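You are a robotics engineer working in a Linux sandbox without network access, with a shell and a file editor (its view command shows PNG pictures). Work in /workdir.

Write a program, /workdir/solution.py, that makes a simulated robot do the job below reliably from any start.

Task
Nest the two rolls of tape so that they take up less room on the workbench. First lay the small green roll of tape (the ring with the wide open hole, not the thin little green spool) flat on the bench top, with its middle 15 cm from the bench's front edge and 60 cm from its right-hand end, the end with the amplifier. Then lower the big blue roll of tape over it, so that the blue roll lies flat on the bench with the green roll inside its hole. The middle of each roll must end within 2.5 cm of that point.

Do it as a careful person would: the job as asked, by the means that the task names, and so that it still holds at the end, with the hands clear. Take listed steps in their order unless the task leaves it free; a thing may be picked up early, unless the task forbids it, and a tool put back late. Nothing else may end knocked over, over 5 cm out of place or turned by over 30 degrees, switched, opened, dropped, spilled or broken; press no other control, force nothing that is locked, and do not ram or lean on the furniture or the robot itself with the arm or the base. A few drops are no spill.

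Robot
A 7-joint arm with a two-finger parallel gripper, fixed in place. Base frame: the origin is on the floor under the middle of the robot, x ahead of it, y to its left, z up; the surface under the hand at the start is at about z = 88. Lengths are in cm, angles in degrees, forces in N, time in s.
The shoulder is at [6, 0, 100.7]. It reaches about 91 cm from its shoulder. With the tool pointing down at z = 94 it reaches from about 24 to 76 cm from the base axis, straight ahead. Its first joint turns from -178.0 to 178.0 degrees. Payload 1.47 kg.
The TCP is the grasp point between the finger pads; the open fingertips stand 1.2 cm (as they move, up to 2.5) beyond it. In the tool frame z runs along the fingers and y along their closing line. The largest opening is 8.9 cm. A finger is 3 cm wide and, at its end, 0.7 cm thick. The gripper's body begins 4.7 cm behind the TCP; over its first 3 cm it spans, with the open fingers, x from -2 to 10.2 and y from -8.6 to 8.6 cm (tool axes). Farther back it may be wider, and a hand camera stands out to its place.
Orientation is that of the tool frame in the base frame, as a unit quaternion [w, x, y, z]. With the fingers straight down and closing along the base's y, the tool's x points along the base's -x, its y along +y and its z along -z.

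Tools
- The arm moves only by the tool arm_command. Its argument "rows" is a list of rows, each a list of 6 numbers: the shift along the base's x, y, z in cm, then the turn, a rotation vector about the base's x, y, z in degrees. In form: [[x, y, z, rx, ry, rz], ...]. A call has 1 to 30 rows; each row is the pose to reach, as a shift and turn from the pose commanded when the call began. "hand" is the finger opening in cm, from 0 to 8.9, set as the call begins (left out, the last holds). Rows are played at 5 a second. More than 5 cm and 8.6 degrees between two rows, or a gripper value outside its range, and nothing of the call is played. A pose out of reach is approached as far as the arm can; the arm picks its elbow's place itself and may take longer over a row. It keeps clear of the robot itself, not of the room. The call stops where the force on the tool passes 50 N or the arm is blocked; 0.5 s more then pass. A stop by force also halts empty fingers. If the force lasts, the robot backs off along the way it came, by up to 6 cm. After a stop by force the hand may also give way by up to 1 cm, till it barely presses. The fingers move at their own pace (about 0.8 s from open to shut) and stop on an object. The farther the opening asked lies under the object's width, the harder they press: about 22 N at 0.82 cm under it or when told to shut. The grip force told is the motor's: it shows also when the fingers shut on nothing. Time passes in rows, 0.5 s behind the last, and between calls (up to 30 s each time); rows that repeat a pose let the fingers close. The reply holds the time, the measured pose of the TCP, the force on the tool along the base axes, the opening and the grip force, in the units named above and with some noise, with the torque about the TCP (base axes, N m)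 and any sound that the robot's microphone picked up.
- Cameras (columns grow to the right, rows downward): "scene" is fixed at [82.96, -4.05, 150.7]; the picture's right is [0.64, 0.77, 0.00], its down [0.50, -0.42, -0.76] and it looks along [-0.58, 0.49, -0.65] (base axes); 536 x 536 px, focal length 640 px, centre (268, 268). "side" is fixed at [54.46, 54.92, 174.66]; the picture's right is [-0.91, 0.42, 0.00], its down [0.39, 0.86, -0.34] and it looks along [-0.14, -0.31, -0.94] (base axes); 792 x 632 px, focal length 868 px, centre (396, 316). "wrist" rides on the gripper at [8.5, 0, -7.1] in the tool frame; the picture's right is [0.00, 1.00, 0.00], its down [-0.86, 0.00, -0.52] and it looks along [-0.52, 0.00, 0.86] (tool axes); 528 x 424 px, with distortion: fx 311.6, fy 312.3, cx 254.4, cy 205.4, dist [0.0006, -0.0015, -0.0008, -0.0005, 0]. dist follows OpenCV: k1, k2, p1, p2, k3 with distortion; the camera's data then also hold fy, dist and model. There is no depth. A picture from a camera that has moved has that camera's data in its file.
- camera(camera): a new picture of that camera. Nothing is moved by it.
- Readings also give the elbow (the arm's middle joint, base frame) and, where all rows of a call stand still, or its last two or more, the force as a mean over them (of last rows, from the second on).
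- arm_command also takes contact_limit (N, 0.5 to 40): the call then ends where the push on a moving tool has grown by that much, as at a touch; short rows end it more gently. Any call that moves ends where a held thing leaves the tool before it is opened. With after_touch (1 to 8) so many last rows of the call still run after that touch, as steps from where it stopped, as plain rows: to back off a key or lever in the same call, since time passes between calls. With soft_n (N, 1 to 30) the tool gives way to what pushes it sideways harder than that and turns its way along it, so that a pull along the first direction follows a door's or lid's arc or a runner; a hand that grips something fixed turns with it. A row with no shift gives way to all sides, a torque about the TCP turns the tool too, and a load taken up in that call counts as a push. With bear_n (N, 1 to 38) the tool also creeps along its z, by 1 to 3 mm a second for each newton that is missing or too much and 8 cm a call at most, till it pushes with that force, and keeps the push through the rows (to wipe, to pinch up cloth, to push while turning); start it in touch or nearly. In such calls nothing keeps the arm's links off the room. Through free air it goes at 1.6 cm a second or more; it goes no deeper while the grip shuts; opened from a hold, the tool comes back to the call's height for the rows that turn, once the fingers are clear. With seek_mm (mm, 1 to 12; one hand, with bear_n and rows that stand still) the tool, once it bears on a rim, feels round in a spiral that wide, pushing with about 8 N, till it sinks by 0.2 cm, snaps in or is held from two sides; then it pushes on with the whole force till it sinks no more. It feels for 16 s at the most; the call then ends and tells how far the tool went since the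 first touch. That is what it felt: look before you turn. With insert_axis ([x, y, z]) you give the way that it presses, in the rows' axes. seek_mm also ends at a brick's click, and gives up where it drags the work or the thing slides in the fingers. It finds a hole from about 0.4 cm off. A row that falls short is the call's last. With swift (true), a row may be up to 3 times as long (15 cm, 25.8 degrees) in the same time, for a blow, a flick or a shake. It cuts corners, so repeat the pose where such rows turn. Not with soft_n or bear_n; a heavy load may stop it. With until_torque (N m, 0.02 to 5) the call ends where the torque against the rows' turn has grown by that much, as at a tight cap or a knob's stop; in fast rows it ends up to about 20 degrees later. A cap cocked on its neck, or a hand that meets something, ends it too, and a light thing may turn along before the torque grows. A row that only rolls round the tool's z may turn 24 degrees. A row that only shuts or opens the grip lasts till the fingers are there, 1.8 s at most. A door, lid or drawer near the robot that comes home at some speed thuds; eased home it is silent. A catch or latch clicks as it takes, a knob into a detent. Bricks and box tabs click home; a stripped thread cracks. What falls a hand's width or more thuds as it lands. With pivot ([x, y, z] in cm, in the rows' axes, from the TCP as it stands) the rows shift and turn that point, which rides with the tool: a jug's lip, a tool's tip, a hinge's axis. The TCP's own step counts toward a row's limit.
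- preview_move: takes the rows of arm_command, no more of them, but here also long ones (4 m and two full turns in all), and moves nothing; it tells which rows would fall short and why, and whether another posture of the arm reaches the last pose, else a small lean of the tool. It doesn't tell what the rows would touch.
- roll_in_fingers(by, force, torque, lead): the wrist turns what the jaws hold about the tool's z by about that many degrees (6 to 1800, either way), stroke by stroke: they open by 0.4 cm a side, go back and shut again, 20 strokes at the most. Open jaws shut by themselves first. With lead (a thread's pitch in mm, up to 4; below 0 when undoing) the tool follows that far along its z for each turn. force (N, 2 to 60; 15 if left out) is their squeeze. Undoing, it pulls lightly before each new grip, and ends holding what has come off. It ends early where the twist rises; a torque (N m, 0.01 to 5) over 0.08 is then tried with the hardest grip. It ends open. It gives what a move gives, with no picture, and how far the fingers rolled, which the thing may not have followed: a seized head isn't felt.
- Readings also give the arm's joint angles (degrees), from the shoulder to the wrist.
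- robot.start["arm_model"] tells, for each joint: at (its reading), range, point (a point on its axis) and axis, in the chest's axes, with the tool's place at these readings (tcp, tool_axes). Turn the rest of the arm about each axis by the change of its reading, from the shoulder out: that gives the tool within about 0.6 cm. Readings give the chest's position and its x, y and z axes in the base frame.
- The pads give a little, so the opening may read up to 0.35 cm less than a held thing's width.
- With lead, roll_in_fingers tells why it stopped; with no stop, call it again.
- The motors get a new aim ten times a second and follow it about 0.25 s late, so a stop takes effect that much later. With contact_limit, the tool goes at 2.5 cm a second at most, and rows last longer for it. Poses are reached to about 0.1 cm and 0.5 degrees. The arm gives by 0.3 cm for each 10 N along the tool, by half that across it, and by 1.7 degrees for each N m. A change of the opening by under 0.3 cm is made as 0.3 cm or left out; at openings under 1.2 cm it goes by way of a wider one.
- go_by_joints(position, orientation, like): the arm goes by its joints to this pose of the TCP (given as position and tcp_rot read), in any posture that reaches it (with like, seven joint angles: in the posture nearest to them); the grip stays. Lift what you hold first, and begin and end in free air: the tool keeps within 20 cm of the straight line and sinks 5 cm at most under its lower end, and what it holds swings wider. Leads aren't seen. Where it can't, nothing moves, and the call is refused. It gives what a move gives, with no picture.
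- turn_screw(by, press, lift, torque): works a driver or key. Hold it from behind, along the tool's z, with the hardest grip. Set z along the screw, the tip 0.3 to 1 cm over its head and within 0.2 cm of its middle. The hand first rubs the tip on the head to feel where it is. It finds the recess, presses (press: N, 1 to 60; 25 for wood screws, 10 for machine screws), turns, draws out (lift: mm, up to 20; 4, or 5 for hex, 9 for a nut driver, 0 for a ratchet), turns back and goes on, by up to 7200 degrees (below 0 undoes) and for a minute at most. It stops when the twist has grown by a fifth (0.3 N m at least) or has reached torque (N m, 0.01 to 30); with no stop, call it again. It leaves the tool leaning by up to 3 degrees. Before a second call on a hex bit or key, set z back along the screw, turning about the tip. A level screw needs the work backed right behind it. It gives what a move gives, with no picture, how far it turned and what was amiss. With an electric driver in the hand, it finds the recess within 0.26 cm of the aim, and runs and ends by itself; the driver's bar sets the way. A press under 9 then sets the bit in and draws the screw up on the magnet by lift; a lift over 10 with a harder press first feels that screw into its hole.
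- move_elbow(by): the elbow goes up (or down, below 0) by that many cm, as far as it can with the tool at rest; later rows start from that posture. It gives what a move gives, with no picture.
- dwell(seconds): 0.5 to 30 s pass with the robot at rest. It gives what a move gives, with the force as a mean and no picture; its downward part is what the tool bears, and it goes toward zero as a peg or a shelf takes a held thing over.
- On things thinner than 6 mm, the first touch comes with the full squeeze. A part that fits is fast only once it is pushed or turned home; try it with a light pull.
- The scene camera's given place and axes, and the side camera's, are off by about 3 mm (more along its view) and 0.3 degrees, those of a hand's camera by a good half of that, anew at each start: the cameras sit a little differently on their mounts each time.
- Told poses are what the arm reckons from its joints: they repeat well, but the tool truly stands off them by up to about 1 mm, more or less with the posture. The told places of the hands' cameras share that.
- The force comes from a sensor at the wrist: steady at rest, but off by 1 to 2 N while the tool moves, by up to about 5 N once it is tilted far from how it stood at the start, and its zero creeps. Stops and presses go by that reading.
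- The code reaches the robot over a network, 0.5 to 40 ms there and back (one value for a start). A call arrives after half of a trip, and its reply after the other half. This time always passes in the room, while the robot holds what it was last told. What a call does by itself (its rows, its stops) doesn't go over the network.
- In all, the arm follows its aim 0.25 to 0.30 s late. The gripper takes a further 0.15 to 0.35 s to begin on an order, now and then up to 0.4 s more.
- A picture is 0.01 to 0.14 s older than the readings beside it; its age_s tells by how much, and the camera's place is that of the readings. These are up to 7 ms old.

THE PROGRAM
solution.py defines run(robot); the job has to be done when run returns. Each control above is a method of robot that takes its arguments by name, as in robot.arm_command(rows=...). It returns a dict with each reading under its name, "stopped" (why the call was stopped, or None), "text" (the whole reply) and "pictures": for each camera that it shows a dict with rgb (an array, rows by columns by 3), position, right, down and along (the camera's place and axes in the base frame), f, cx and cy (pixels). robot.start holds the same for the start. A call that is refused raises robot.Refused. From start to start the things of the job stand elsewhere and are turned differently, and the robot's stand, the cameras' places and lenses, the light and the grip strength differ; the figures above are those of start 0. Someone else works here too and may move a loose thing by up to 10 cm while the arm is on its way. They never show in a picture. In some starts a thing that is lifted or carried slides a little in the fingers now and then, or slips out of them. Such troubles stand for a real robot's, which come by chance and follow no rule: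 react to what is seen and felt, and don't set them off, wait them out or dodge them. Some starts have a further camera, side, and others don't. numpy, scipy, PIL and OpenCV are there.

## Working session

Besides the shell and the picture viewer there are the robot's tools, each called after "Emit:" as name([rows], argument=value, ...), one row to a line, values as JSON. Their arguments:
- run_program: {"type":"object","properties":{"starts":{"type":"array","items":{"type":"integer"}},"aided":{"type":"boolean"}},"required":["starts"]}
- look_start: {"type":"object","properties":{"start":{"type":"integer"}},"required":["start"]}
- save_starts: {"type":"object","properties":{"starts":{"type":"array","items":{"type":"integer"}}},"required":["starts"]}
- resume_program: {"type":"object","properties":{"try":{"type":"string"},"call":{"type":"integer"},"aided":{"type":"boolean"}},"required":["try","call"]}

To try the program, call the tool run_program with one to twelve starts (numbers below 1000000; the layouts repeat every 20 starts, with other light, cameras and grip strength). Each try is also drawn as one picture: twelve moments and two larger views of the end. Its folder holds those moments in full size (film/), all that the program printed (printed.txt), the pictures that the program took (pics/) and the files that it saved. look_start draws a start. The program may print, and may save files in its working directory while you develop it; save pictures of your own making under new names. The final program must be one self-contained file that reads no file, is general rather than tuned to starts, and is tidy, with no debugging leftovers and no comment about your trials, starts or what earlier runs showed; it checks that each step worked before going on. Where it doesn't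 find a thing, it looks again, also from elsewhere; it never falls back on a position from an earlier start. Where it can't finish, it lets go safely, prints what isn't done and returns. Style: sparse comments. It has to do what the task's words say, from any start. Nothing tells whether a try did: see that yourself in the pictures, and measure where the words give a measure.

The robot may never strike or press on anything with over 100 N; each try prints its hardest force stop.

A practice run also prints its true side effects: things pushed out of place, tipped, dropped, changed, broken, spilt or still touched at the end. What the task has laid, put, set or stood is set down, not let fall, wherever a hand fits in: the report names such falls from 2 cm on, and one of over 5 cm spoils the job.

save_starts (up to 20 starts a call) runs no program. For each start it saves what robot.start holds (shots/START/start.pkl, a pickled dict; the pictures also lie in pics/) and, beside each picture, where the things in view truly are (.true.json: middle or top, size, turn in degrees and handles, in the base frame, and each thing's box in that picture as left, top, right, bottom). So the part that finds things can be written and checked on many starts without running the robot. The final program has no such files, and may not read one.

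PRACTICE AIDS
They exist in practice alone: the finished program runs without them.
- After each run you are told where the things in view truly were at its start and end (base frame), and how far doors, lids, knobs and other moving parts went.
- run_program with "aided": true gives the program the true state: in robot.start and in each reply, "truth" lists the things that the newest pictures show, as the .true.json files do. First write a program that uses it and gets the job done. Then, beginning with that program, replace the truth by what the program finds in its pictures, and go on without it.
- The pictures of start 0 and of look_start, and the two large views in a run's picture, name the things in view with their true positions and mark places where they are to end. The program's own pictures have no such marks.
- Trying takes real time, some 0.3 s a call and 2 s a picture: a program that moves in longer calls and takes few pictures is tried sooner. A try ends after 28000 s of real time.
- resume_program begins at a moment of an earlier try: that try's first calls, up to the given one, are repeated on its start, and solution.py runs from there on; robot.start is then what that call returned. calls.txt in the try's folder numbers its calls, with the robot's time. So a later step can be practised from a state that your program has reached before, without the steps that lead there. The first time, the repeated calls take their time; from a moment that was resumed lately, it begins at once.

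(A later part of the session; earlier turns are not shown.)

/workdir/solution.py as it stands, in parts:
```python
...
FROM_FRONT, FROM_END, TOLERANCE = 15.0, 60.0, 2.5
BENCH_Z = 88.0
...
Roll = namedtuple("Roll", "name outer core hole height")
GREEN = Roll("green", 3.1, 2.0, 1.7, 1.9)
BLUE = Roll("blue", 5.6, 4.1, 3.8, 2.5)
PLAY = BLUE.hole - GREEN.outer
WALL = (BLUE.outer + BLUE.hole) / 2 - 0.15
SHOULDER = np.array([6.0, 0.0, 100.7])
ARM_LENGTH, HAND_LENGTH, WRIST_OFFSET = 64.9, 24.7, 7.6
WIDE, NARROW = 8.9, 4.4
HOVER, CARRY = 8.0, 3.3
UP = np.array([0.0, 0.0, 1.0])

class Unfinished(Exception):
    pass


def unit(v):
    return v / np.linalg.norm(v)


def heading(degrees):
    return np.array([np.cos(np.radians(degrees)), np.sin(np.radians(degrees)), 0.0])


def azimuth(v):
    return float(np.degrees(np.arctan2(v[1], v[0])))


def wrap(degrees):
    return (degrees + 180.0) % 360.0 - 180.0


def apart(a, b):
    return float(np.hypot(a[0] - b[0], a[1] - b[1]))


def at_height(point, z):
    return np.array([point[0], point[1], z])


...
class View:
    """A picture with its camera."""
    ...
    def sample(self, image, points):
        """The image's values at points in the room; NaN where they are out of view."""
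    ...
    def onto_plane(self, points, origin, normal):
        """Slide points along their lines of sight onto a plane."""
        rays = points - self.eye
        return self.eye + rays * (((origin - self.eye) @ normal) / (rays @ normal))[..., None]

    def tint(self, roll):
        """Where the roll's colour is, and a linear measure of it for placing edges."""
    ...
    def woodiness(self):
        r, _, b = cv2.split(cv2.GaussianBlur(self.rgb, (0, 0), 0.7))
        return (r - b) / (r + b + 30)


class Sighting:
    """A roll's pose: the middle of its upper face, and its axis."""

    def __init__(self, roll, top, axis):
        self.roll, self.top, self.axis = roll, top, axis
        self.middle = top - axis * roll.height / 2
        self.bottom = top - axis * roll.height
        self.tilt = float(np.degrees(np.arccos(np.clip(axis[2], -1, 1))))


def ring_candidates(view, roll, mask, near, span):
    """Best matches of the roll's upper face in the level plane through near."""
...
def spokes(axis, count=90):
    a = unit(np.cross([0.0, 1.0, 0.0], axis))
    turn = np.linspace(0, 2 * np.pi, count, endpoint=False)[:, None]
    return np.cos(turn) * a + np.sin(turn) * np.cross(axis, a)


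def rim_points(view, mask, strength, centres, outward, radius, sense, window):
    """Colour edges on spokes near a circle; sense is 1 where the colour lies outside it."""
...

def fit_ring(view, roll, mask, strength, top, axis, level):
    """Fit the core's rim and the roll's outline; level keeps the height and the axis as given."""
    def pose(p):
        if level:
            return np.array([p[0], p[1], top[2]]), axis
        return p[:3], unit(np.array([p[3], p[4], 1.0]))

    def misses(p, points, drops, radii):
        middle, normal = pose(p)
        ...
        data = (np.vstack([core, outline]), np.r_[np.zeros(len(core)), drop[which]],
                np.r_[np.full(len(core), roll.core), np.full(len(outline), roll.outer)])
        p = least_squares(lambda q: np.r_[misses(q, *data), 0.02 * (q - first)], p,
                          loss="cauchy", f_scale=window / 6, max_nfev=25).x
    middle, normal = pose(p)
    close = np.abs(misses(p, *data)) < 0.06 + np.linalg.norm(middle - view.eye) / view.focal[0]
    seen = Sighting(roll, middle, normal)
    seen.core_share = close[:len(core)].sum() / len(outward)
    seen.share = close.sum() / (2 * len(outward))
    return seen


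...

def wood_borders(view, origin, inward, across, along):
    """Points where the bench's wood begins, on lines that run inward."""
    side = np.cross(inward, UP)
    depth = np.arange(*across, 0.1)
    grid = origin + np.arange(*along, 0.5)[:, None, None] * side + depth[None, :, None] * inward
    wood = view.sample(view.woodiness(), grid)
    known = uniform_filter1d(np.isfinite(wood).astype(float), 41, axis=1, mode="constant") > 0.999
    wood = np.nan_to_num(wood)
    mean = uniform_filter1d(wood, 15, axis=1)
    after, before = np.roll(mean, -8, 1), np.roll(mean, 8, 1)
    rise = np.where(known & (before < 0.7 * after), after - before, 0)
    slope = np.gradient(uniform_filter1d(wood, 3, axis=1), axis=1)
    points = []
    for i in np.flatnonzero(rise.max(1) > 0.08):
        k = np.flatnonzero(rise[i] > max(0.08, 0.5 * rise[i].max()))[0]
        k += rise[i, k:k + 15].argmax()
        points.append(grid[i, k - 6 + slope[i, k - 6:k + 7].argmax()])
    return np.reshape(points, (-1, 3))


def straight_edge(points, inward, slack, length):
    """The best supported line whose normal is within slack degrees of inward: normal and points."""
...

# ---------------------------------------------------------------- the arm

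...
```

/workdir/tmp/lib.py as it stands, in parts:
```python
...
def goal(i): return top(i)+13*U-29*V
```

```bash
cd /workdir; python3 - <<'E'
s=open('solution.py').read()
head=s[:s.index('# ---------------------------------------------------------------- the arm')]
head=head.replace('GREEN = Roll("green", 3.1, 2.0, 1.7, 1.9)','GREEN = Roll("green", 3.1, 2.05, 1.7, 1.9)')
head=head.replace('''class Unfinished(Exception):''','''def log(*a):  # DEBUG
    print(*[np.round(x, 2).tolist() if isinstance(x, (np.ndarray, float)) else x for x in a], file=open("dbg.txt", "a"))  # DEBUG


class Unfinished(Exception):''')
a=head.index('def fit_ring'); b=head.index('def wood_borders')
head=head[:a]+'''def fit_ring(view, roll, mask, strength, top, axis, freedom):
    """Fit the core's rim and the outline; freedom is 2 (place), 3 (and height) or 5 (and tilt)."""
    first = np.r_[top, axis[:2] / axis[2]]

    def pose(free):
        p = np.r_[free, first[freedom:]]
        return p[:3], unit(np.array([p[3], p[4], 1.0]))

    def misses(free, points, drops, radii):
        middle, normal = pose(free)
        centres = middle - drops[:, None] * normal
        return np.linalg.norm(view.onto_plane(points, centres, normal) - centres, axis=1) - radii

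    free = first[:freedom]
    for window in (1.1, 0.8, 0.5, 0.3, 0.3):
        middle, normal = pose(free)
        outward = spokes(normal)
        drop = np.where(outward @ (view.eye - middle) > roll.outer, roll.height, 0.0)
        core, _ = rim_points(view, mask, strength, middle + 0 * outward, outward, roll.core, 1, window)
        outline, which = rim_points(view, mask, strength, middle - drop[:, None] * normal, outward,
                                    roll.outer, -1, window)
        if len(core) < 20:
            return None
        data = (np.vstack([core, outline]), np.r_[np.zeros(len(core)), drop[which]],
                np.r_[np.full(len(core), roll.core), np.full(len(outline), roll.outer)])
        free = least_squares(lambda q: np.r_[misses(q, *data), 0.02 * (q - first[:freedom])], free,
                             loss="cauchy", f_scale=window / 6, max_nfev=25).x
    middle, normal = pose(free)
    close = np.abs(misses(free, *data)) < 0.04 + np.linalg.norm(middle - view.eye) / view.focal[0]
    return Sighting(roll, middle, normal, close[:len(core)].sum() / len(outward), close.mean() * len(close) / (2 * len(outward)))


def find_ring(view, roll, near, span, freedoms=(3, 5), axis=UP, least=0.5):
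    """The roll whose upper face lies within span of near and shows that share of its core, or None."""
    mask, strength = view.tint(roll)
    fits = []
    for guess in ring_candidates(view, roll, mask, near, span):
        for freedom in freedoms:
            seen = fit_ring(view, roll, mask, strength, guess, axis, freedom)
            if seen and seen.core_share >= least and abs(seen.top[2] - near[2]) < 5:
                fits.append(seen)
        if any(seen.share > 0.7 for seen in fits):
            break
    return max(fits, key=lambda seen: seen.share - 0.004 * seen.tilt, default=None)


'''+head[b:]
head=head.replace('close.mean() * len(close) / (2 * len(outward))','close.sum() / (2 * len(outward))')
head=head.replace('''    """A roll's pose: the middle of its upper face, and its axis."""

    def __init__(self, roll, top, axis):
        self.roll, self.top, self.axis = roll, top, axis
''','''    """A roll's pose (the middle of its upper face, its axis) and the shares of its edges that fit."""

    def __init__(self, roll, top, axis, core_share, share):
        self.roll, self.top, self.axis = roll, top, axis
        self.core_share, self.share = core_share, share
''')
head=head.replace('''    wood = view.sample(view.woodiness(), grid)
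''','''    wood = view.sample(view.woodiness(), grid)
    colour = np.nan_to_num(np.stack([view.sample(channel, grid) for channel in cv2.split(view.rgb)], -1))
''').replace('''    slope = np.gradient(uniform_filter1d(wood, 3, axis=1), axis=1)
''','').replace('''        points.append(grid[i, k - 6 + slope[i, k - 6:k + 7].argmax()])
''','''        part = colour[i, k - 8:k + 9]
        if len(part) == 17:
            change = part[-1] - part[0]
            share = np.clip((part - part[0]) @ change / (change @ change + 1), 0, 1)
            points.append(grid[i, k + 8] - inward * 0.1 * np.sum(share[1:] + share[:-1]) / 2)
''')
open('tmp/head.py','w').write(head)
E
cat > tmp/tail.py <<'E'
# ---------------------------------------------------------------- the arm

def tool_axes(yaw, lean=0.0):
    """Fingers down, the camera's side toward yaw; lean swings the fingertips toward that side."""
    x = heading(yaw) * np.cos(np.radians(lean)) + UP * np.sin(np.radians(lean))
    y = heading(yaw - 90)
    return np.column_stack([x, y, np.cross(x, y)])


def bearing(point):
    return azimuth(point - SHOULDER)


def spare_reach(point, yaw=0.0, lean=0.0):
    z = tool_axes(yaw, lean)[:, 2]
    arm = point - HAND_LENGTH * z - SHOULDER
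    return ARM_LENGTH - np.hypot(arm @ z, np.linalg.norm(np.cross(arm, z)) - WRIST_OFFSET)


def within_reach(point, yaw=0.0, lean=0.0, spare=0.2):
    """The point, drawn in toward the robot as far as need be."""
    inward = -heading(bearing(point))
    for _ in range(500):
        if spare_reach(point, yaw, lean) >= spare:
            break
        point = point + 0.1 * inward
    return point


def tip_length(opening, lean=0.0):
    """How far the fingertips stand below the TCP."""
    length = np.interp(opening, [1.8, 3.0, 4.5, 6.2, 7.5, 8.9], [2.51, 2.47, 2.33, 2.05, 1.72, 1.2])
    return length * np.cos(np.radians(lean)) + 1.5 * abs(np.sin(np.radians(lean)))


class Arm:
    def __init__(self, robot):
        self.robot = robot
        self.note(robot.start)

    def note(self, reply):
        w, x, y, z = reply["tcp_rot"]
        self.axes = Rotation.from_quat([x, y, z, w]).as_matrix()
        self.position = np.array(reply["position"], float)
        self.opening = reply["opening"]
        self.yaw = azimuth(self.axes[:, 1]) + 90
        self.lean = float(np.degrees(np.arcsin(self.axes[2, 0])))
        self.stopped = reply.get("stopped")
        log("  arm", reply["time_s"], reply["position"], round(self.yaw), round(self.lean, 1), self.opening, reply["grasp_force"], reply["ft_force"], reply["torque"], [round(j) for j in reply["joint angles"]], (self.stopped or "")[:70], [l for l in reply["text"].split("\n") if l.split(":")[0] not in ("time_s", "position", "tcp_rot", "ft_force", "torque", "opening", "grasp_force", "joint angles", "elbow", "chest position", "chest axes", "mean force") and not l.startswith("joints allow") and l != self.stopped] or "")  # DEBUG

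    def move(self, target, yaw=None, lean=None, speed=18.0, **options):
        """Go in a straight line, as far as the reach allows; False if stopped on the way."""
        start, lean0 = self.position, self.lean
        yaw0 = bearing(start) + wrap(self.yaw - bearing(start))
        yaw = yaw0 if yaw is None else bearing(target) + wrap(yaw - bearing(target))
        lean = lean0 if lean is None else lean
        eased = "contact_limit" not in options
        steps = max(np.linalg.norm(target - start) / (speed / 5), np.hypot(yaw - yaw0, lean - lean0) / 6)
        count = int(steps) + 1 + eased
        shares = np.arange(1, count + 1) / count
        if eased:
            shares -= 0.03 * np.sin(2 * np.pi * shares)
        for part in np.array_split(shares, (count + 23) // 24):
            rows = []
            for s in part:
                turn = yaw0 + s * (yaw - yaw0), lean0 + s * (lean - lean0)
                place = within_reach(start + s * (target - start), *turn)
                twist = Rotation.from_matrix(tool_axes(*turn) @ self.axes.T).as_rotvec(degrees=True)
                rows.append(np.r_[place - self.position, twist].tolist())
            self.note(self.robot.arm_command(rows=rows, **options))
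            if self.stopped or np.linalg.norm(place - self.position) > 0.8 or abs(wrap(turn[0] - self.yaw)) > 2:
                return False
        return True

    def shift(self, by, **options):
        return self.move(self.position + by, **options)

    def feel_down(self, z, speed=1.0, limit=2.5):
        """Sink to z at the most; True if something stopped the hand."""
        return not self.move(at_height(self.position, z), speed=speed, contact_limit=limit)

    def grip(self, opening):
        self.note(self.robot.arm_command(rows=[[0.0] * 6] * 2, hand=float(np.clip(opening, 0, WIDE))))

    def swing(self, target, yaw, lean=0.0):
        """Go by the joints to a pose in free air, in the plain posture: elbow up, wrist straight."""
        x, y, z, w = Rotation.from_matrix(tool_axes(yaw, lean)).as_quat().tolist()
        plain = [bearing(target), 15, 0, 75, 0, 80, wrap(bearing(target) - yaw)]
        try:
            self.note(self.robot.go_by_joints(position=target.tolist(), orientation=[w, x, y, z], like=plain))
        except self.robot.Refused as why:
            log("REFUSED", why)  # DEBUG
            return False
        return not self.stopped

    def view(self, camera="wrist"):
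        return View(self.robot.camera(camera=camera)["pictures"][camera])


# ---------------------------------------------------------------- the job

class Job:
    def __init__(self, robot):
        self.arm = Arm(robot)
        self.fixed = [name for name in robot.start["pictures"] if name != "wrist"]
        self.bench = BENCH_Z
        self.last = {}
        self.goal = self.inward = self.right = None
        self.held = None

    # ---- looking

    def travel(self, target, yaw, lean=0.0, **options):
        """Move the empty hand, clear of what lies on the bench."""
        arm = self.arm
        target = within_reach(target, yaw, lean, 0.5)
        if arm.position[2] < self.bench + HOVER - 1:
            arm.move(at_height(arm.position, self.bench + HOVER))
        if arm.move(target, yaw, lean, **options):
            return
        arm.shift(8 * UP)
        high = within_reach(at_height(target, max(target[2], self.bench + 20)), yaw, lean, 3.0)
        if not (arm.swing(high, yaw, lean) and arm.move(target, yaw, lean, **options)):
            raise Unfinished("the arm can't get to where it is needed")

    def lookout(self, point, yaw, height):
        """A place for the TCP from which the wrist camera sees the point."""
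        place = at_height(point, self.bench + height) + heading(yaw) * 0.4 * (height - HOVER)
        return within_reach(place, spare=1.5)

    def look(self, roll, view, near, span):
        seen = find_ring(view, roll, at_height(near, self.bench + roll.height), span)
        log("look", roll.name, *((seen.top, seen.tilt, seen.core_share, seen.share) if seen else "-"))  # DEBUG
        if seen:
            self.last[roll] = seen
        return seen

    def hints(self, roll, views):
        """Rough places of a roll from the fixed cameras, the surest first."""
        near = at_height(SHOULDER, self.bench + roll.height)
        found = [find_ring(view, roll, near, 95, freedoms=(2,), least=0.4) for view in views]
        return [seen.top for seen in sorted(filter(None, found), key=lambda seen: -seen.share)]

    def locate(self, roll):
        """Find a roll with the wrist camera: where it was, where the other cameras see it, or anywhere."""
        def places():
            if roll in self.last:
                yield self.last[roll].top, 16
            for hint in self.hints(roll, [self.arm.view(name) for name in self.fixed]):
                yield hint, 16
            for along in (-20, 0, -40, 20, -60):
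                yield self.goal + along * self.right, 30

        for point, height in places():
            yaw = azimuth(-self.right)
            self.travel(self.lookout(point, yaw, height), yaw, hand=WIDE)
            seen = self.look(roll, self.arm.view(), point, 40)
            if seen:
                return seen
        raise Unfinished("the %s roll is nowhere to be seen" % roll.name)

    def find_front(self):
        """Look down on the rolls and the bench's edge before them; its inward normal and points on it."""
        arm = self.arm
        views = [View(arm.robot.start["pictures"][name]) for name in self.fixed]
        hints = [hint for roll in (GREEN, BLUE) for hint in self.hints(roll, views)[:1]]
        points = [np.mean(hints, 0)] if hints else []
        for point in points + [SHOULDER + 55 * heading(turn) for turn in (45, 15, 75, -15, -45)]:
            yaw = bearing(point) + 85
            place = self.lookout(point, yaw, 30)
            if not arm.swing(place, yaw):
                self.travel(place, yaw)
            view = arm.view()
            rolls = [self.look(roll, view, point, 45) for roll in (GREEN, BLUE)]
            heights = [seen.bottom[2] for seen in rolls if seen and seen.tilt < 8]
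            if heights and abs(np.mean(heights) - self.bench) > 1.0:
                self.bench = float(np.mean(heights))
            inward, origin = heading(bearing(point)), at_height(point, self.bench)
            front = straight_edge(wood_borders(view, origin, inward, (-45, 10), (-30, 30)), inward, 45, 15)
            if front:
                return front
        raise Unfinished("the bench's front edge wasn't found")

    def survey(self):
        """Measure the bench's front edge and right-hand end, and from them the goal."""
        inward, edge = self.find_front()
        for inset, height, lean in ((4, 26, 55), (10, 32, 65), (5, 30, -22), (10, 22, -35)):
            right = np.cross(inward, UP)
            yaw = azimuth(right * lean)
            place = at_height(SHOULDER, self.bench + height)
            place += inward * ((edge.mean(0) - place) @ inward + inset)
            while spare_reach(place + right, yaw, lean) > 2.0:
                place += right
            self.travel(place, yaw, lean)
            view = self.arm.view()
            origin = at_height(place - inset * inward, self.bench)
            more = wood_borders(view, origin, inward, (-5, 5), (-10, 45))
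            inward, edge = straight_edge(np.vstack([edge, more]), inward, 3, 15) or (inward, edge)
            right = np.cross(inward, UP)
            origin += inward * ((edge.mean(0) - origin) @ inward)
            end = straight_edge(wood_borders(view, origin, -right, (-80, 10), (1, 25)), -right, 3, 8)
            if end:
                corner = origin + right * np.median((end[1] - origin) @ right)
                self.inward, self.right = inward, right
                self.goal = corner + FROM_FRONT * inward - FROM_END * right
                log("end", azimuth(inward), azimuth(end[0]), len(edge), len(end[1]), "corner", corner, "GOAL", self.goal)  # DEBUG
                return
        raise Unfinished("the bench's right-hand end wasn't found")

    # ---- handling

    def plan_grip(self, seen, refused):
        """Where and how to take a roll: the green one across, the blue one by its wall."""
        other = self.last.get(BLUE if seen.roll is GREEN else GREEN)
        opening = WIDE if seen.roll is GREEN else NARROW
        plans = []
        for turn in range(-40, 150, 10):
            yaw = bearing(seen.middle) + turn
            line = heading(yaw - 90)
            for side in (0,) if seen.roll is GREEN else (-1, 1):
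                point = seen.middle + side * WALL * line
                cost = abs(wrap(yaw - azimuth(-self.right))) / 90 + (side > 0)
                cost += 3 * max(0, 1.0 - spare_reach(at_height(point, self.bench + HOVER)))
                cost += sum(4 * max(0, 1 - abs(wrap(yaw - bad)) / 50) for bad in refused)
                if other:
                    room = min(apart(point + s * (opening / 2 + 0.6) * line, other.middle) for s in (-1, 1))
                    cost += 2 * max(0, 4.0 - (room - other.roll.outer))
                plans.append((cost, point, yaw, side))
        return min(plans, key=lambda plan: plan[0])[1:] + (opening,)

    def pick(self, roll):
        """Take a roll and lift it; True once it hangs in the fingers."""
        arm, refused = self.arm, []
        seen = self.last.get(roll) or self.locate(roll)
        for _ in range(8):
            point, yaw, side, opening = self.plan_grip(seen, refused)
            self.travel(at_height(point, self.bench + HOVER), yaw, hand=opening)
            before, seen = seen, self.look(roll, arm.view(), seen.top, 14)
            if seen is None:
                seen = self.locate(roll)
                continue
            if apart(seen.middle, before.middle) > 1.2:
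                continue
            point = seen.middle + side * WALL * heading(yaw - 90)
            tips = tip_length(opening)
            arm.move(at_height(point, self.bench + tips + 3.4), yaw, 0.0)
            touched = arm.feel_down(self.bench + tips + 0.7, speed=2.5) or arm.feel_down(self.bench + tips - 0.8)
            if not touched or arm.position[2] - tips > self.bench + 0.7:
                refused.append(yaw)
                continue
            self.bench = arm.position[2] - tips
            width = 2 * roll.outer if roll is GREEN else roll.outer - roll.hole + 0.2
            clear = 0.25 if roll is GREEN else 1.0
            arm.move(at_height(point, self.bench + tip_length(width) + clear), yaw, 0.0)
            arm.grip(0)
            log("gripped", arm.opening)  # DEBUG
            if abs(arm.opening - width) < 0.6:
                self.rest, self.width, self.side = arm.position[2], arm.opening, side
                self.offset = arm.axes.T @ (seen.top - arm.position)
                if arm.shift(CARRY * UP, speed=6) and self.holding():
                    return True
            self.let_go(opening)
            return False
        raise Unfinished("the %s roll couldn't be gripped" % roll.name)

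    def holding(self):
        return abs(self.arm.opening - self.width) < 0.5

    def let_go(self, opening):
        self.arm.grip(opening)
        self.arm.move(at_height(self.arm.position, self.bench + HOVER), speed=8)

    def in_hand(self, roll, view):
        arm = self.arm
        seen = find_ring(view, roll, arm.position + arm.axes @ self.offset, 3, freedoms=(5,), least=0.35)
        if seen:
            self.offset = arm.axes.T @ (seen.top - arm.position)
        log("in hand", roll.name, *((self.offset, arm.axes.T @ seen.axis, seen.tilt, seen.core_share, seen.share) if seen else "-"))  # DEBUG
        return seen

    def carry(self, roll, target, yaw):
        place = target - tool_axes(yaw) @ self.offset
        return self.arm.move(at_height(place, self.rest + CARRY), yaw, 0.0, speed=10) and self.holding()

    def lay_green(self):
        arm = self.arm
        if not self.pick(GREEN):
            return
        yaw = azimuth(-self.right)
        target = self.goal + PLAY * self.inward
        self.in_hand(GREEN, arm.view())
        if self.carry(GREEN, target, yaw):
            seen = self.in_hand(GREEN, arm.view())
            if seen:
                arm.shift(at_height(target - seen.middle, 0))
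            arm.feel_down(self.rest + 0.6, speed=2.5) or arm.feel_down(self.rest - 0.6)
        self.let_go(7.5)

    def lay_blue(self):
        arm = self.arm
        if not self.pick(BLUE):
            return
        yaw = azimuth(-self.right)
        green = self.last[GREEN]
        self.in_hand(BLUE, arm.view())
        if self.carry(BLUE, green.middle, yaw):
            for _ in range(3):
                view = arm.view()
                blue = self.in_hand(BLUE, view)
                green = find_ring(view, GREEN, green.top, 3, freedoms=(2,), least=0.3)
                log("green below", *((green.top, green.core_share, green.share) if green else "-"))  # DEBUG
                miss = at_height(green.middle - blue.bottom, 0)
                log("miss", miss)  # DEBUG
                arm.shift(miss)
                if np.linalg.norm(miss) < 0.3:
                    break
            arm.feel_down(self.bench + GREEN.height + 0.15 + tip_length(self.width), speed=2)
            arm.shift(PLAY * self.side * arm.axes[:, 1], speed=2)
            arm.feel_down(self.rest - 0.6)
        arm.grip(self.width + 0.7)
        arm.shift(2.5 * UP, speed=3)
        self.let_go(WIDE)


def run(robot):
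    job = Job(robot)
    job.survey()
    for _ in range(4):
        job.lay_green()
        if apart(job.locate(GREEN).middle, job.goal) < 1.4:
            break
    for _ in range(4):
        job.lay_blue()
        if apart(job.locate(BLUE).middle, job.goal) < 2:
            break
    job.locate(GREEN)
E
cat tmp/head.py tmp/tail.py > solution.py; python3 -m pyflakes solution.py; python3 -c "import solution"
```

```text
python3.13: No module named pyflakes
```

Emit:
run_program(starts=[0,7])

```text
start 0: the program ran to its end; ended at 108 s after 79 calls; force stops 0; side effects: none; picture: runs/007_start0/film.png
truly, at the start (base frame, cm): insulating tape middle [33.9, 55.9, 88.9], turned -90.0 degrees; workbench top top [76.0, 56.2, 88.0], turned -45.0 degrees; masking tape middle [52.5, 36.8, 89.2], turned -41.0 degrees; blue plectrum middle [49.5, 65.0, 88.1], turned 55.0 degrees; red plectrum middle [47.3, 67.8, 88.1], turned -15.0 degrees; desoldering wick middle [44.4, 74.6, 88.4], turned 25.0 degrees
truly, at the end (base frame, cm): insulating tape middle [64.8, 26.8, 88.9], turned -92.0 degrees; masking tape middle [64.2, 26.3, 89.2], turned -45.0 degrees; spare guitar neck middle [87.4, 29.6, 89.0], turned -45.0 degrees; wire offcut middle [55.9, 68.7, 88.2], turned -5.0 degrees; red plectrum middle [47.3, 67.8, 88.1], turned -15.0 degrees

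start 7: the program ran to its end; ended at 77 s after 51 calls; force stops 0; side effects: none; picture: runs/007_start7/film.png
truly, at the start (base frame, cm): insulating tape middle [34.4, 49.8, 88.9], turned 113.0 degrees; workbench top top [76.0, 49.1, 88.0], turned -45.0 degrees; masking tape middle [50.8, 37.5, 89.2], turned -80.0 degrees; red hookup wire middle [34.4, 75.1, 90.8], turned -45.0 degrees; volume pot middle [32.2, 77.4, 90.3], turned -45.0 degrees; pot holding block middle [33.2, 76.4, 89.5], turned -45.0 degrees
truly, at the end (base frame, cm): insulating tape middle [64.9, 20.0, 88.9], turned 108.0 degrees; workbench top top [76.0, 49.1, 88.0], turned -45.0 degrees; masking tape middle [64.5, 19.5, 89.2], turned -86.0 degrees; spare guitar neck middle [87.4, 22.5, 89.0], turned -45.0 degrees; green nine-volt battery middle [71.5, 47.3, 88.8], turned -30.0 degrees; white scratchplate middle [89.9, 44.7, 88.1], turned -45.0 degrees; battery test key middle [71.9, 58.5, 90.9], slid to -0.0 (shut 0.0, open 0.2); blue plectrum middle [49.5, 57.9, 88.1], turned 55.0 degrees; wire offcut middle [55.9, 61.7, 88.2], turned -5.0 degrees; battery tester middle [70.7, 62.2, 89.3], turned -45.0 degrees; white lithium cell middle [81.3, 60.1, 91.7], turned -45.0 degrees; red plectrum middle [47.3, 60.8, 88.1], turned -15.0 degrees
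truly, parts that move: battery test key slides from 0 (shut) to 2 (open) mm: -0 at the start, -0 to -0 on the way, -0 at the end; tuner switch turns from -14 (shut) to 14 (open) degrees: -14 at the start, -14 to -14 on the way, -14 at the end
```

```bash
cd /workdir; cut -c1-230 runs/007_start0/dbg.txt | head -60; grep -v '^  arm' runs/007_start7/dbg.txt
```

```text
  arm 0.0 [22.75, 44.51, 112.59] 180 0.0 8.88 0.0 [0.0, 0.0, 0.0] [0.0, 0.0, 0.0] [69, 1, 1, 90, 0, 89, -111]  
  arm 2.0 [34.43, 47.16, 118.04] 135 0.0 8.88 0.0 [0.0, -0.1, -0.1] [0.02, -0.01, 0.0] [58, 25, 1, 48, 0, 107, -76]  
look green [34.06, 55.96, 89.76] 0.0 1.0 1.0
look blue [52.67, 36.81, 90.4] 0.86 1.0 1.0
  arm 6.2 [60.33, 18.01, 115.89] 43 28.2 8.88 0.2 [-0.1, 0.2, -0.2] [-0.05, -0.01, 0.02] [31, 0, -18, 96, 15, 60, -33]  
  arm 10.0 [84.41, -9.19, 114.07] -45 55.1 8.88 0.0 [0.4, -0.1, 0.5] [0.06, 0.05, -0.04] [22, 47, -43, 54, -9, 46, 50]  
end 44.92 135.03 106 48 corner [96.06, -26.73, 88.0] GOAL [64.31, 26.34, 88.0]
  arm 14.0 [58.28, 24.6, 104.65] 48 26.7 8.88 0.1 [-0.3, 0.0, 0.0] [-0.03, -0.04, 0.03] [33, 2, -11, 111, 16, 44, -35]  
  arm 17.7 [34.23, 55.92, 96.06] 133 0.2 8.88 0.0 [-0.1, 0.0, 0.2] [0.0, -0.03, 0.01] [58, 32, 7, 74, -3, 74, -68]  
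look green [33.97, 55.96, 89.88] 0.0 1.0 0.95
  arm 18.8 [33.84, 55.92, 92.62] 134 -0.2 8.88 0.1 [0.0, 0.0, 0.2] [0.01, -0.01, 0.01] [59, 33, 7, 78, -4, 69, -68]  
  arm 20.5 [33.84, 55.97, 89.79] 134 -0.2 8.88 0.2 [-0.1, 0.0, -0.2] [-0.01, -0.02, 0.01] [58, 34, 7, 81, -4, 65, -67]  
  arm 22.1 [33.84, 55.97, 89.25] 134 -0.2 8.88 0.1 [-0.2, -0.2, 0.7] [0.0, 0.01, 0.02] [58, 34, 7, 82, -5, 64, -67] stopped in row 5: the force on the tool changed by as much as was aske 
  arm 23.1 [33.97, 55.97, 90.38] 133 -0.2 8.88 0.0 [0.0, 0.1, -0.2] [-0.01, -0.02, -0.01] [58, 34, 7, 81, -5, 65, -67]  
  arm 25.2 [33.96, 55.96, 90.31] 133 -0.2 6.01 21.8 [0.3, 0.2, -0.2] [-0.02, 0.04, -0.01] [58, 34, 7, 81, -4, 65, -67]  
gripped 6.01
  arm 26.7 [33.96, 55.91, 93.67] 133 -0.2 4.39 2.3 [-0.3, 0.4, 0.2] [-0.04, -0.06, -0.02] [58, 33, 8, 77, -4, 71, -67] stopped in row 4: the held thing left the tool; the commanded pose is  
  arm 28.6 [33.95, 55.92, 93.68] 133 -0.2 8.88 0.1 [-0.3, 0.1, 0.0] [-0.01, -0.05, 0.0] [58, 33, 8, 77, -4, 71, -67]  
  arm 29.8 [33.95, 55.91, 96.04] 133 -0.2 8.88 0.1 [-0.2, 0.0, -0.1] [0.0, -0.02, 0.0] [58, 32, 8, 74, -4, 74, -67]  
  arm 31.1 [31.71, 58.22, 104.03] 135 -0.0 8.88 0.1 [0.0, 0.0, -0.6] [0.0, -0.01, 0.0] [61, 37, 9, 54, -6, 89, -66]  
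look green [34.4, 56.22, 89.82] 0.72 1.0 0.95
  arm 32.8 [34.4, 56.18, 96.1] 133 -0.2 8.88 0.0 [0.1, 0.2, -0.3] [-0.03, 0.01, 0.0] [57, 33, 9, 72, -5, 75, -68]  
look green [34.35, 56.25, 89.91] 0.0 1.0 0.96
  arm 33.8 [34.38, 56.24, 92.55] 133 0.3 8.88 0.0 [-0.4, 0.0, 0.4] [0.01, -0.06, 0.01] [57, 34, 9, 77, -5, 69, -67]  
  arm 35.6 [34.35, 56.28, 90.01] 133 0.3 8.88 0.1 [0.0, -0.2, 0.1] [0.03, -0.01, 0.01] [56, 35, 9, 80, -6, 66, -67]  
  arm 37.2 [34.36, 56.3, 89.23] 133 0.3 8.88 0.0 [0.0, 0.1, 0.3] [0.01, -0.02, 0.0] [56, 35, 9, 80, -6, 65, -66] stopped in row 6: the force on the tool changed by as much as was aske 
  arm 38.2 [34.35, 56.28, 90.35] 133 0.3 8.88 0.0 [-0.1, -0.1, -0.2] [0.02, -0.01, 0.0] [56, 35, 9, 80, -6, 66, -67]  
  arm 40.3 [34.38, 56.27, 90.34] 133 0.0 6.04 21.4 [-0.1, -0.4, -0.1] [0.06, -0.01, 0.01] [56, 35, 9, 79, -6, 66, -67]  
gripped 6.04
  arm 41.7 [34.37, 56.21, 93.64] 133 -0.0 6.04 21.4 [0.1, -0.1, -0.5] [0.02, 0.01, -0.01] [56, 34, 10, 75, -6, 72, -67]  
in hand green [0.02, 0.11, 0.44] [0.0, 0.0, -1.0] 0.5 1.0 0.92
  arm 46.9 [64.77, 26.82, 93.56] 135 0.1 6.04 21.5 [0.1, -0.3, -0.7] [0.03, 0.01, 0.01] [22, 37, 4, 70, -2, 73, -109]  
in hand green [0.03, 0.11, 0.48] [0.0, 0.0, -1.0] 0.06 1.0 0.93
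  arm 47.9 [64.7, 26.72, 93.61] 135 -0.0 6.04 21.7 [0.4, 0.0, -0.6] [-0.01, 0.05, 0.01] [24, 37, 1, 70, 0, 73, -110]  
  arm 49.7 [64.71, 26.73, 90.98] 135 0.0 6.04 21.6 [0.1, -0.1, -0.2] [0.02, 0.02, 0.01] [24, 38, 1, 73, -1, 69, -110]  
  arm 51.5 [64.74, 26.7, 90.34] 135 0.0 6.04 21.7 [0.1, -0.1, 0.6] [0.01, 0.01, 0.01] [24, 38, 1, 74, -1, 68, -110] stopped in row 7: the force on the tool changed by as much as was aske 
  arm 53.1 [64.74, 26.7, 90.34] 135 0.0 7.52 0.0 [0.1, 0.1, 0.2] [-0.01, 0.02, 0.01] [24, 38, 1, 74, -1, 68, -110]  
  arm 54.6 [64.69, 26.7, 96.03] 135 0.0 7.52 0.0 [-0.3, -0.3, -0.1] [0.05, -0.05, 0.0] [23, 37, 2, 66, -1, 77, -110]  
  arm 58.0 [32.16, 58.47, 104.08] 135 -0.1 8.88 0.1 [0.1, 0.0, 0.0] [0.01, 0.01, 0.0] [59, 39, 13, 51, -8, 91, -65]  
look green -
  arm 61.4 [62.96, 28.72, 104.01] 135 0.1 8.88 0.1 [0.0, -0.1, 0.2] [0.01, -0.01, 0.0] [25, 37, 4, 53, -2, 90, -107]  
look green [64.83, 26.82, 89.9] 0.0 1.0 0.96
  arm 63.3 [49.67, 33.41, 96.01] 138 -0.0 4.39 0.1 [0.3, -0.2, 0.0] [0.04, 0.04, -0.01] [30, 16, 8, 98, -2, 66, -99]  
look blue [52.52, 36.87, 90.55] 0.0 0.89 0.9
  arm 64.3 [49.51, 33.49, 93.77] 138 0.1 4.39 0.0 [0.0, -0.1, -0.2] [0.01, 0.0, 0.01] [30, 17, 8, 101, -3, 63, -99]  
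  arm 66.1 [49.51, 33.46, 91.04] 138 0.1 4.39 0.1 [0.1, 0.1, 0.0] [-0.01, 0.0, 0.0] [30, 18, 8, 103, -3, 59, -99]  
  arm 67.8 [49.51, 33.47, 90.39] 138 0.1 4.39 0.1 [-0.2, -0.1, 0.8] [-0.01, -0.04, 0.0] [30, 19, 8, 104, -3, 58, -99] stopped in row 6: the force on the tool changed by as much as was aske 
  arm 68.7 [49.49, 33.51, 91.6] 138 0.1 4.39 0.1 [0.2, 0.0, -0.2] [0.01, 0.02, 0.01] [30, 18, 9, 104, -3, 59, -98]  
  arm 70.3 [49.49, 33.51, 91.59] 138 0.1 2.05 22.1 [0.1, 0.3, 0.0] [-0.02, 0.03, 0.01] [30, 18, 9, 103, -3, 59, -98]  
gripped 2.05
  arm 71.6 [49.52, 33.54, 94.84] 138 0.1 2.15 21.7 [-0.1, 0.0, -1.2] [-0.03, 0.01, 0.01] [30, 16, 9, 100, -3, 64, -98]  
in hand blue [-0.0, 4.72, 2.09] [0.02, 0.13, -0.99] 7.99 0.83 0.84
  arm 73.0 [55.8, 28.24, 94.97] 137 0.1 0.0 16.3 [0.1, -0.2, -0.3] [0.0, 0.0, 0.02] [24, 21, 6, 93, -2, 66, -106] stopped in row 5: the held thing left the tool; the commanded pose is  
  arm 74.6 [55.83, 28.26, 94.93] 137 0.1 2.81 0.1 [0.0, 0.2, -0.2] [-0.03, -0.01, 0.0] [24, 21, 6, 93, -2, 66, -106]  
  arm 76.4 [55.78, 28.24, 97.48] 137 0.1 2.81 0.1 [0.0, 0.0, -0.2] [0.0, 0.0, 0.01] [24, 20, 7, 90, -2, 70, -106]  
  arm 78.1 [55.78, 28.24, 97.49] 137 0.1 8.84 0.0 [-0.1, 0.0, -0.1] [0.0, -0.03, 0.0] [24, 20, 7, 90, -2, 70, -106]  
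  arm 79.1 [55.77, 28.26, 96.02] 137 0.1 8.84 0.1 [-0.1, -0.2, -0.1] [0.03, -0.02, 0.02] [24, 20, 7, 92, -2, 68, -106]  
  arm 80.8 [50.29, 39.12, 104.09] 135 -0.0 8.84 0.0 [0.2, -0.1, -0.3] [0.02, 0.01, 0.0] [34, 24, 11, 74, -4, 82, -91]  
look blue [54.99, 34.36, 90.56] 0.0 1.0 1.0
  arm 82.5 [51.77, 31.14, 96.02] 135 0.0 4.39 0.0 [0.0, 0.0, 0.2] [0.0, -0.02, 0.01] [26, 16, 9, 98, -3, 66, -99]  
look green [34.47, 49.55, 89.4] 0.0 1.0 1.0
look blue [50.93, 37.14, 90.07] 0.0 1.0 1.0
end 45.12 134.96 115 48 corner [96.3, -33.81, 88.0] GOAL [64.37, 19.15, 88.0]
look green [34.42, 49.61, 89.62] 0.0 1.0 0.96
gripped 6.2
in hand green [-0.07, -0.07, 0.74] [0.0, -0.0, -1.0] 0.3 1.0 0.94
in hand green [-0.04, -0.09, 0.73] [0.0, -0.0, -1.0] 0.09 1.0 0.95
look green -
look green [64.87, 19.61, 89.57] 0.0 1.0 0.96
look blue [50.81, 37.34, 90.28] 0.0 0.9 0.9
gripped 1.96
in hand blue [-0.08, 4.43, 1.33] [-0.0, -0.0, -1.0] 0.15 0.82 0.73
in hand blue [-0.11, 4.42, 1.29] [-0.0, -0.0, -1.0] 0.08 0.82 0.74
green below [64.94, 19.67, 89.57] 0.57 0.5
miss [0.02, 0.12, 0.0]
look blue [64.6, 19.12, 90.2] 0.0 0.87 0.93
look green [64.97, 19.82, 89.72] 0.0 1.0 0.79
```

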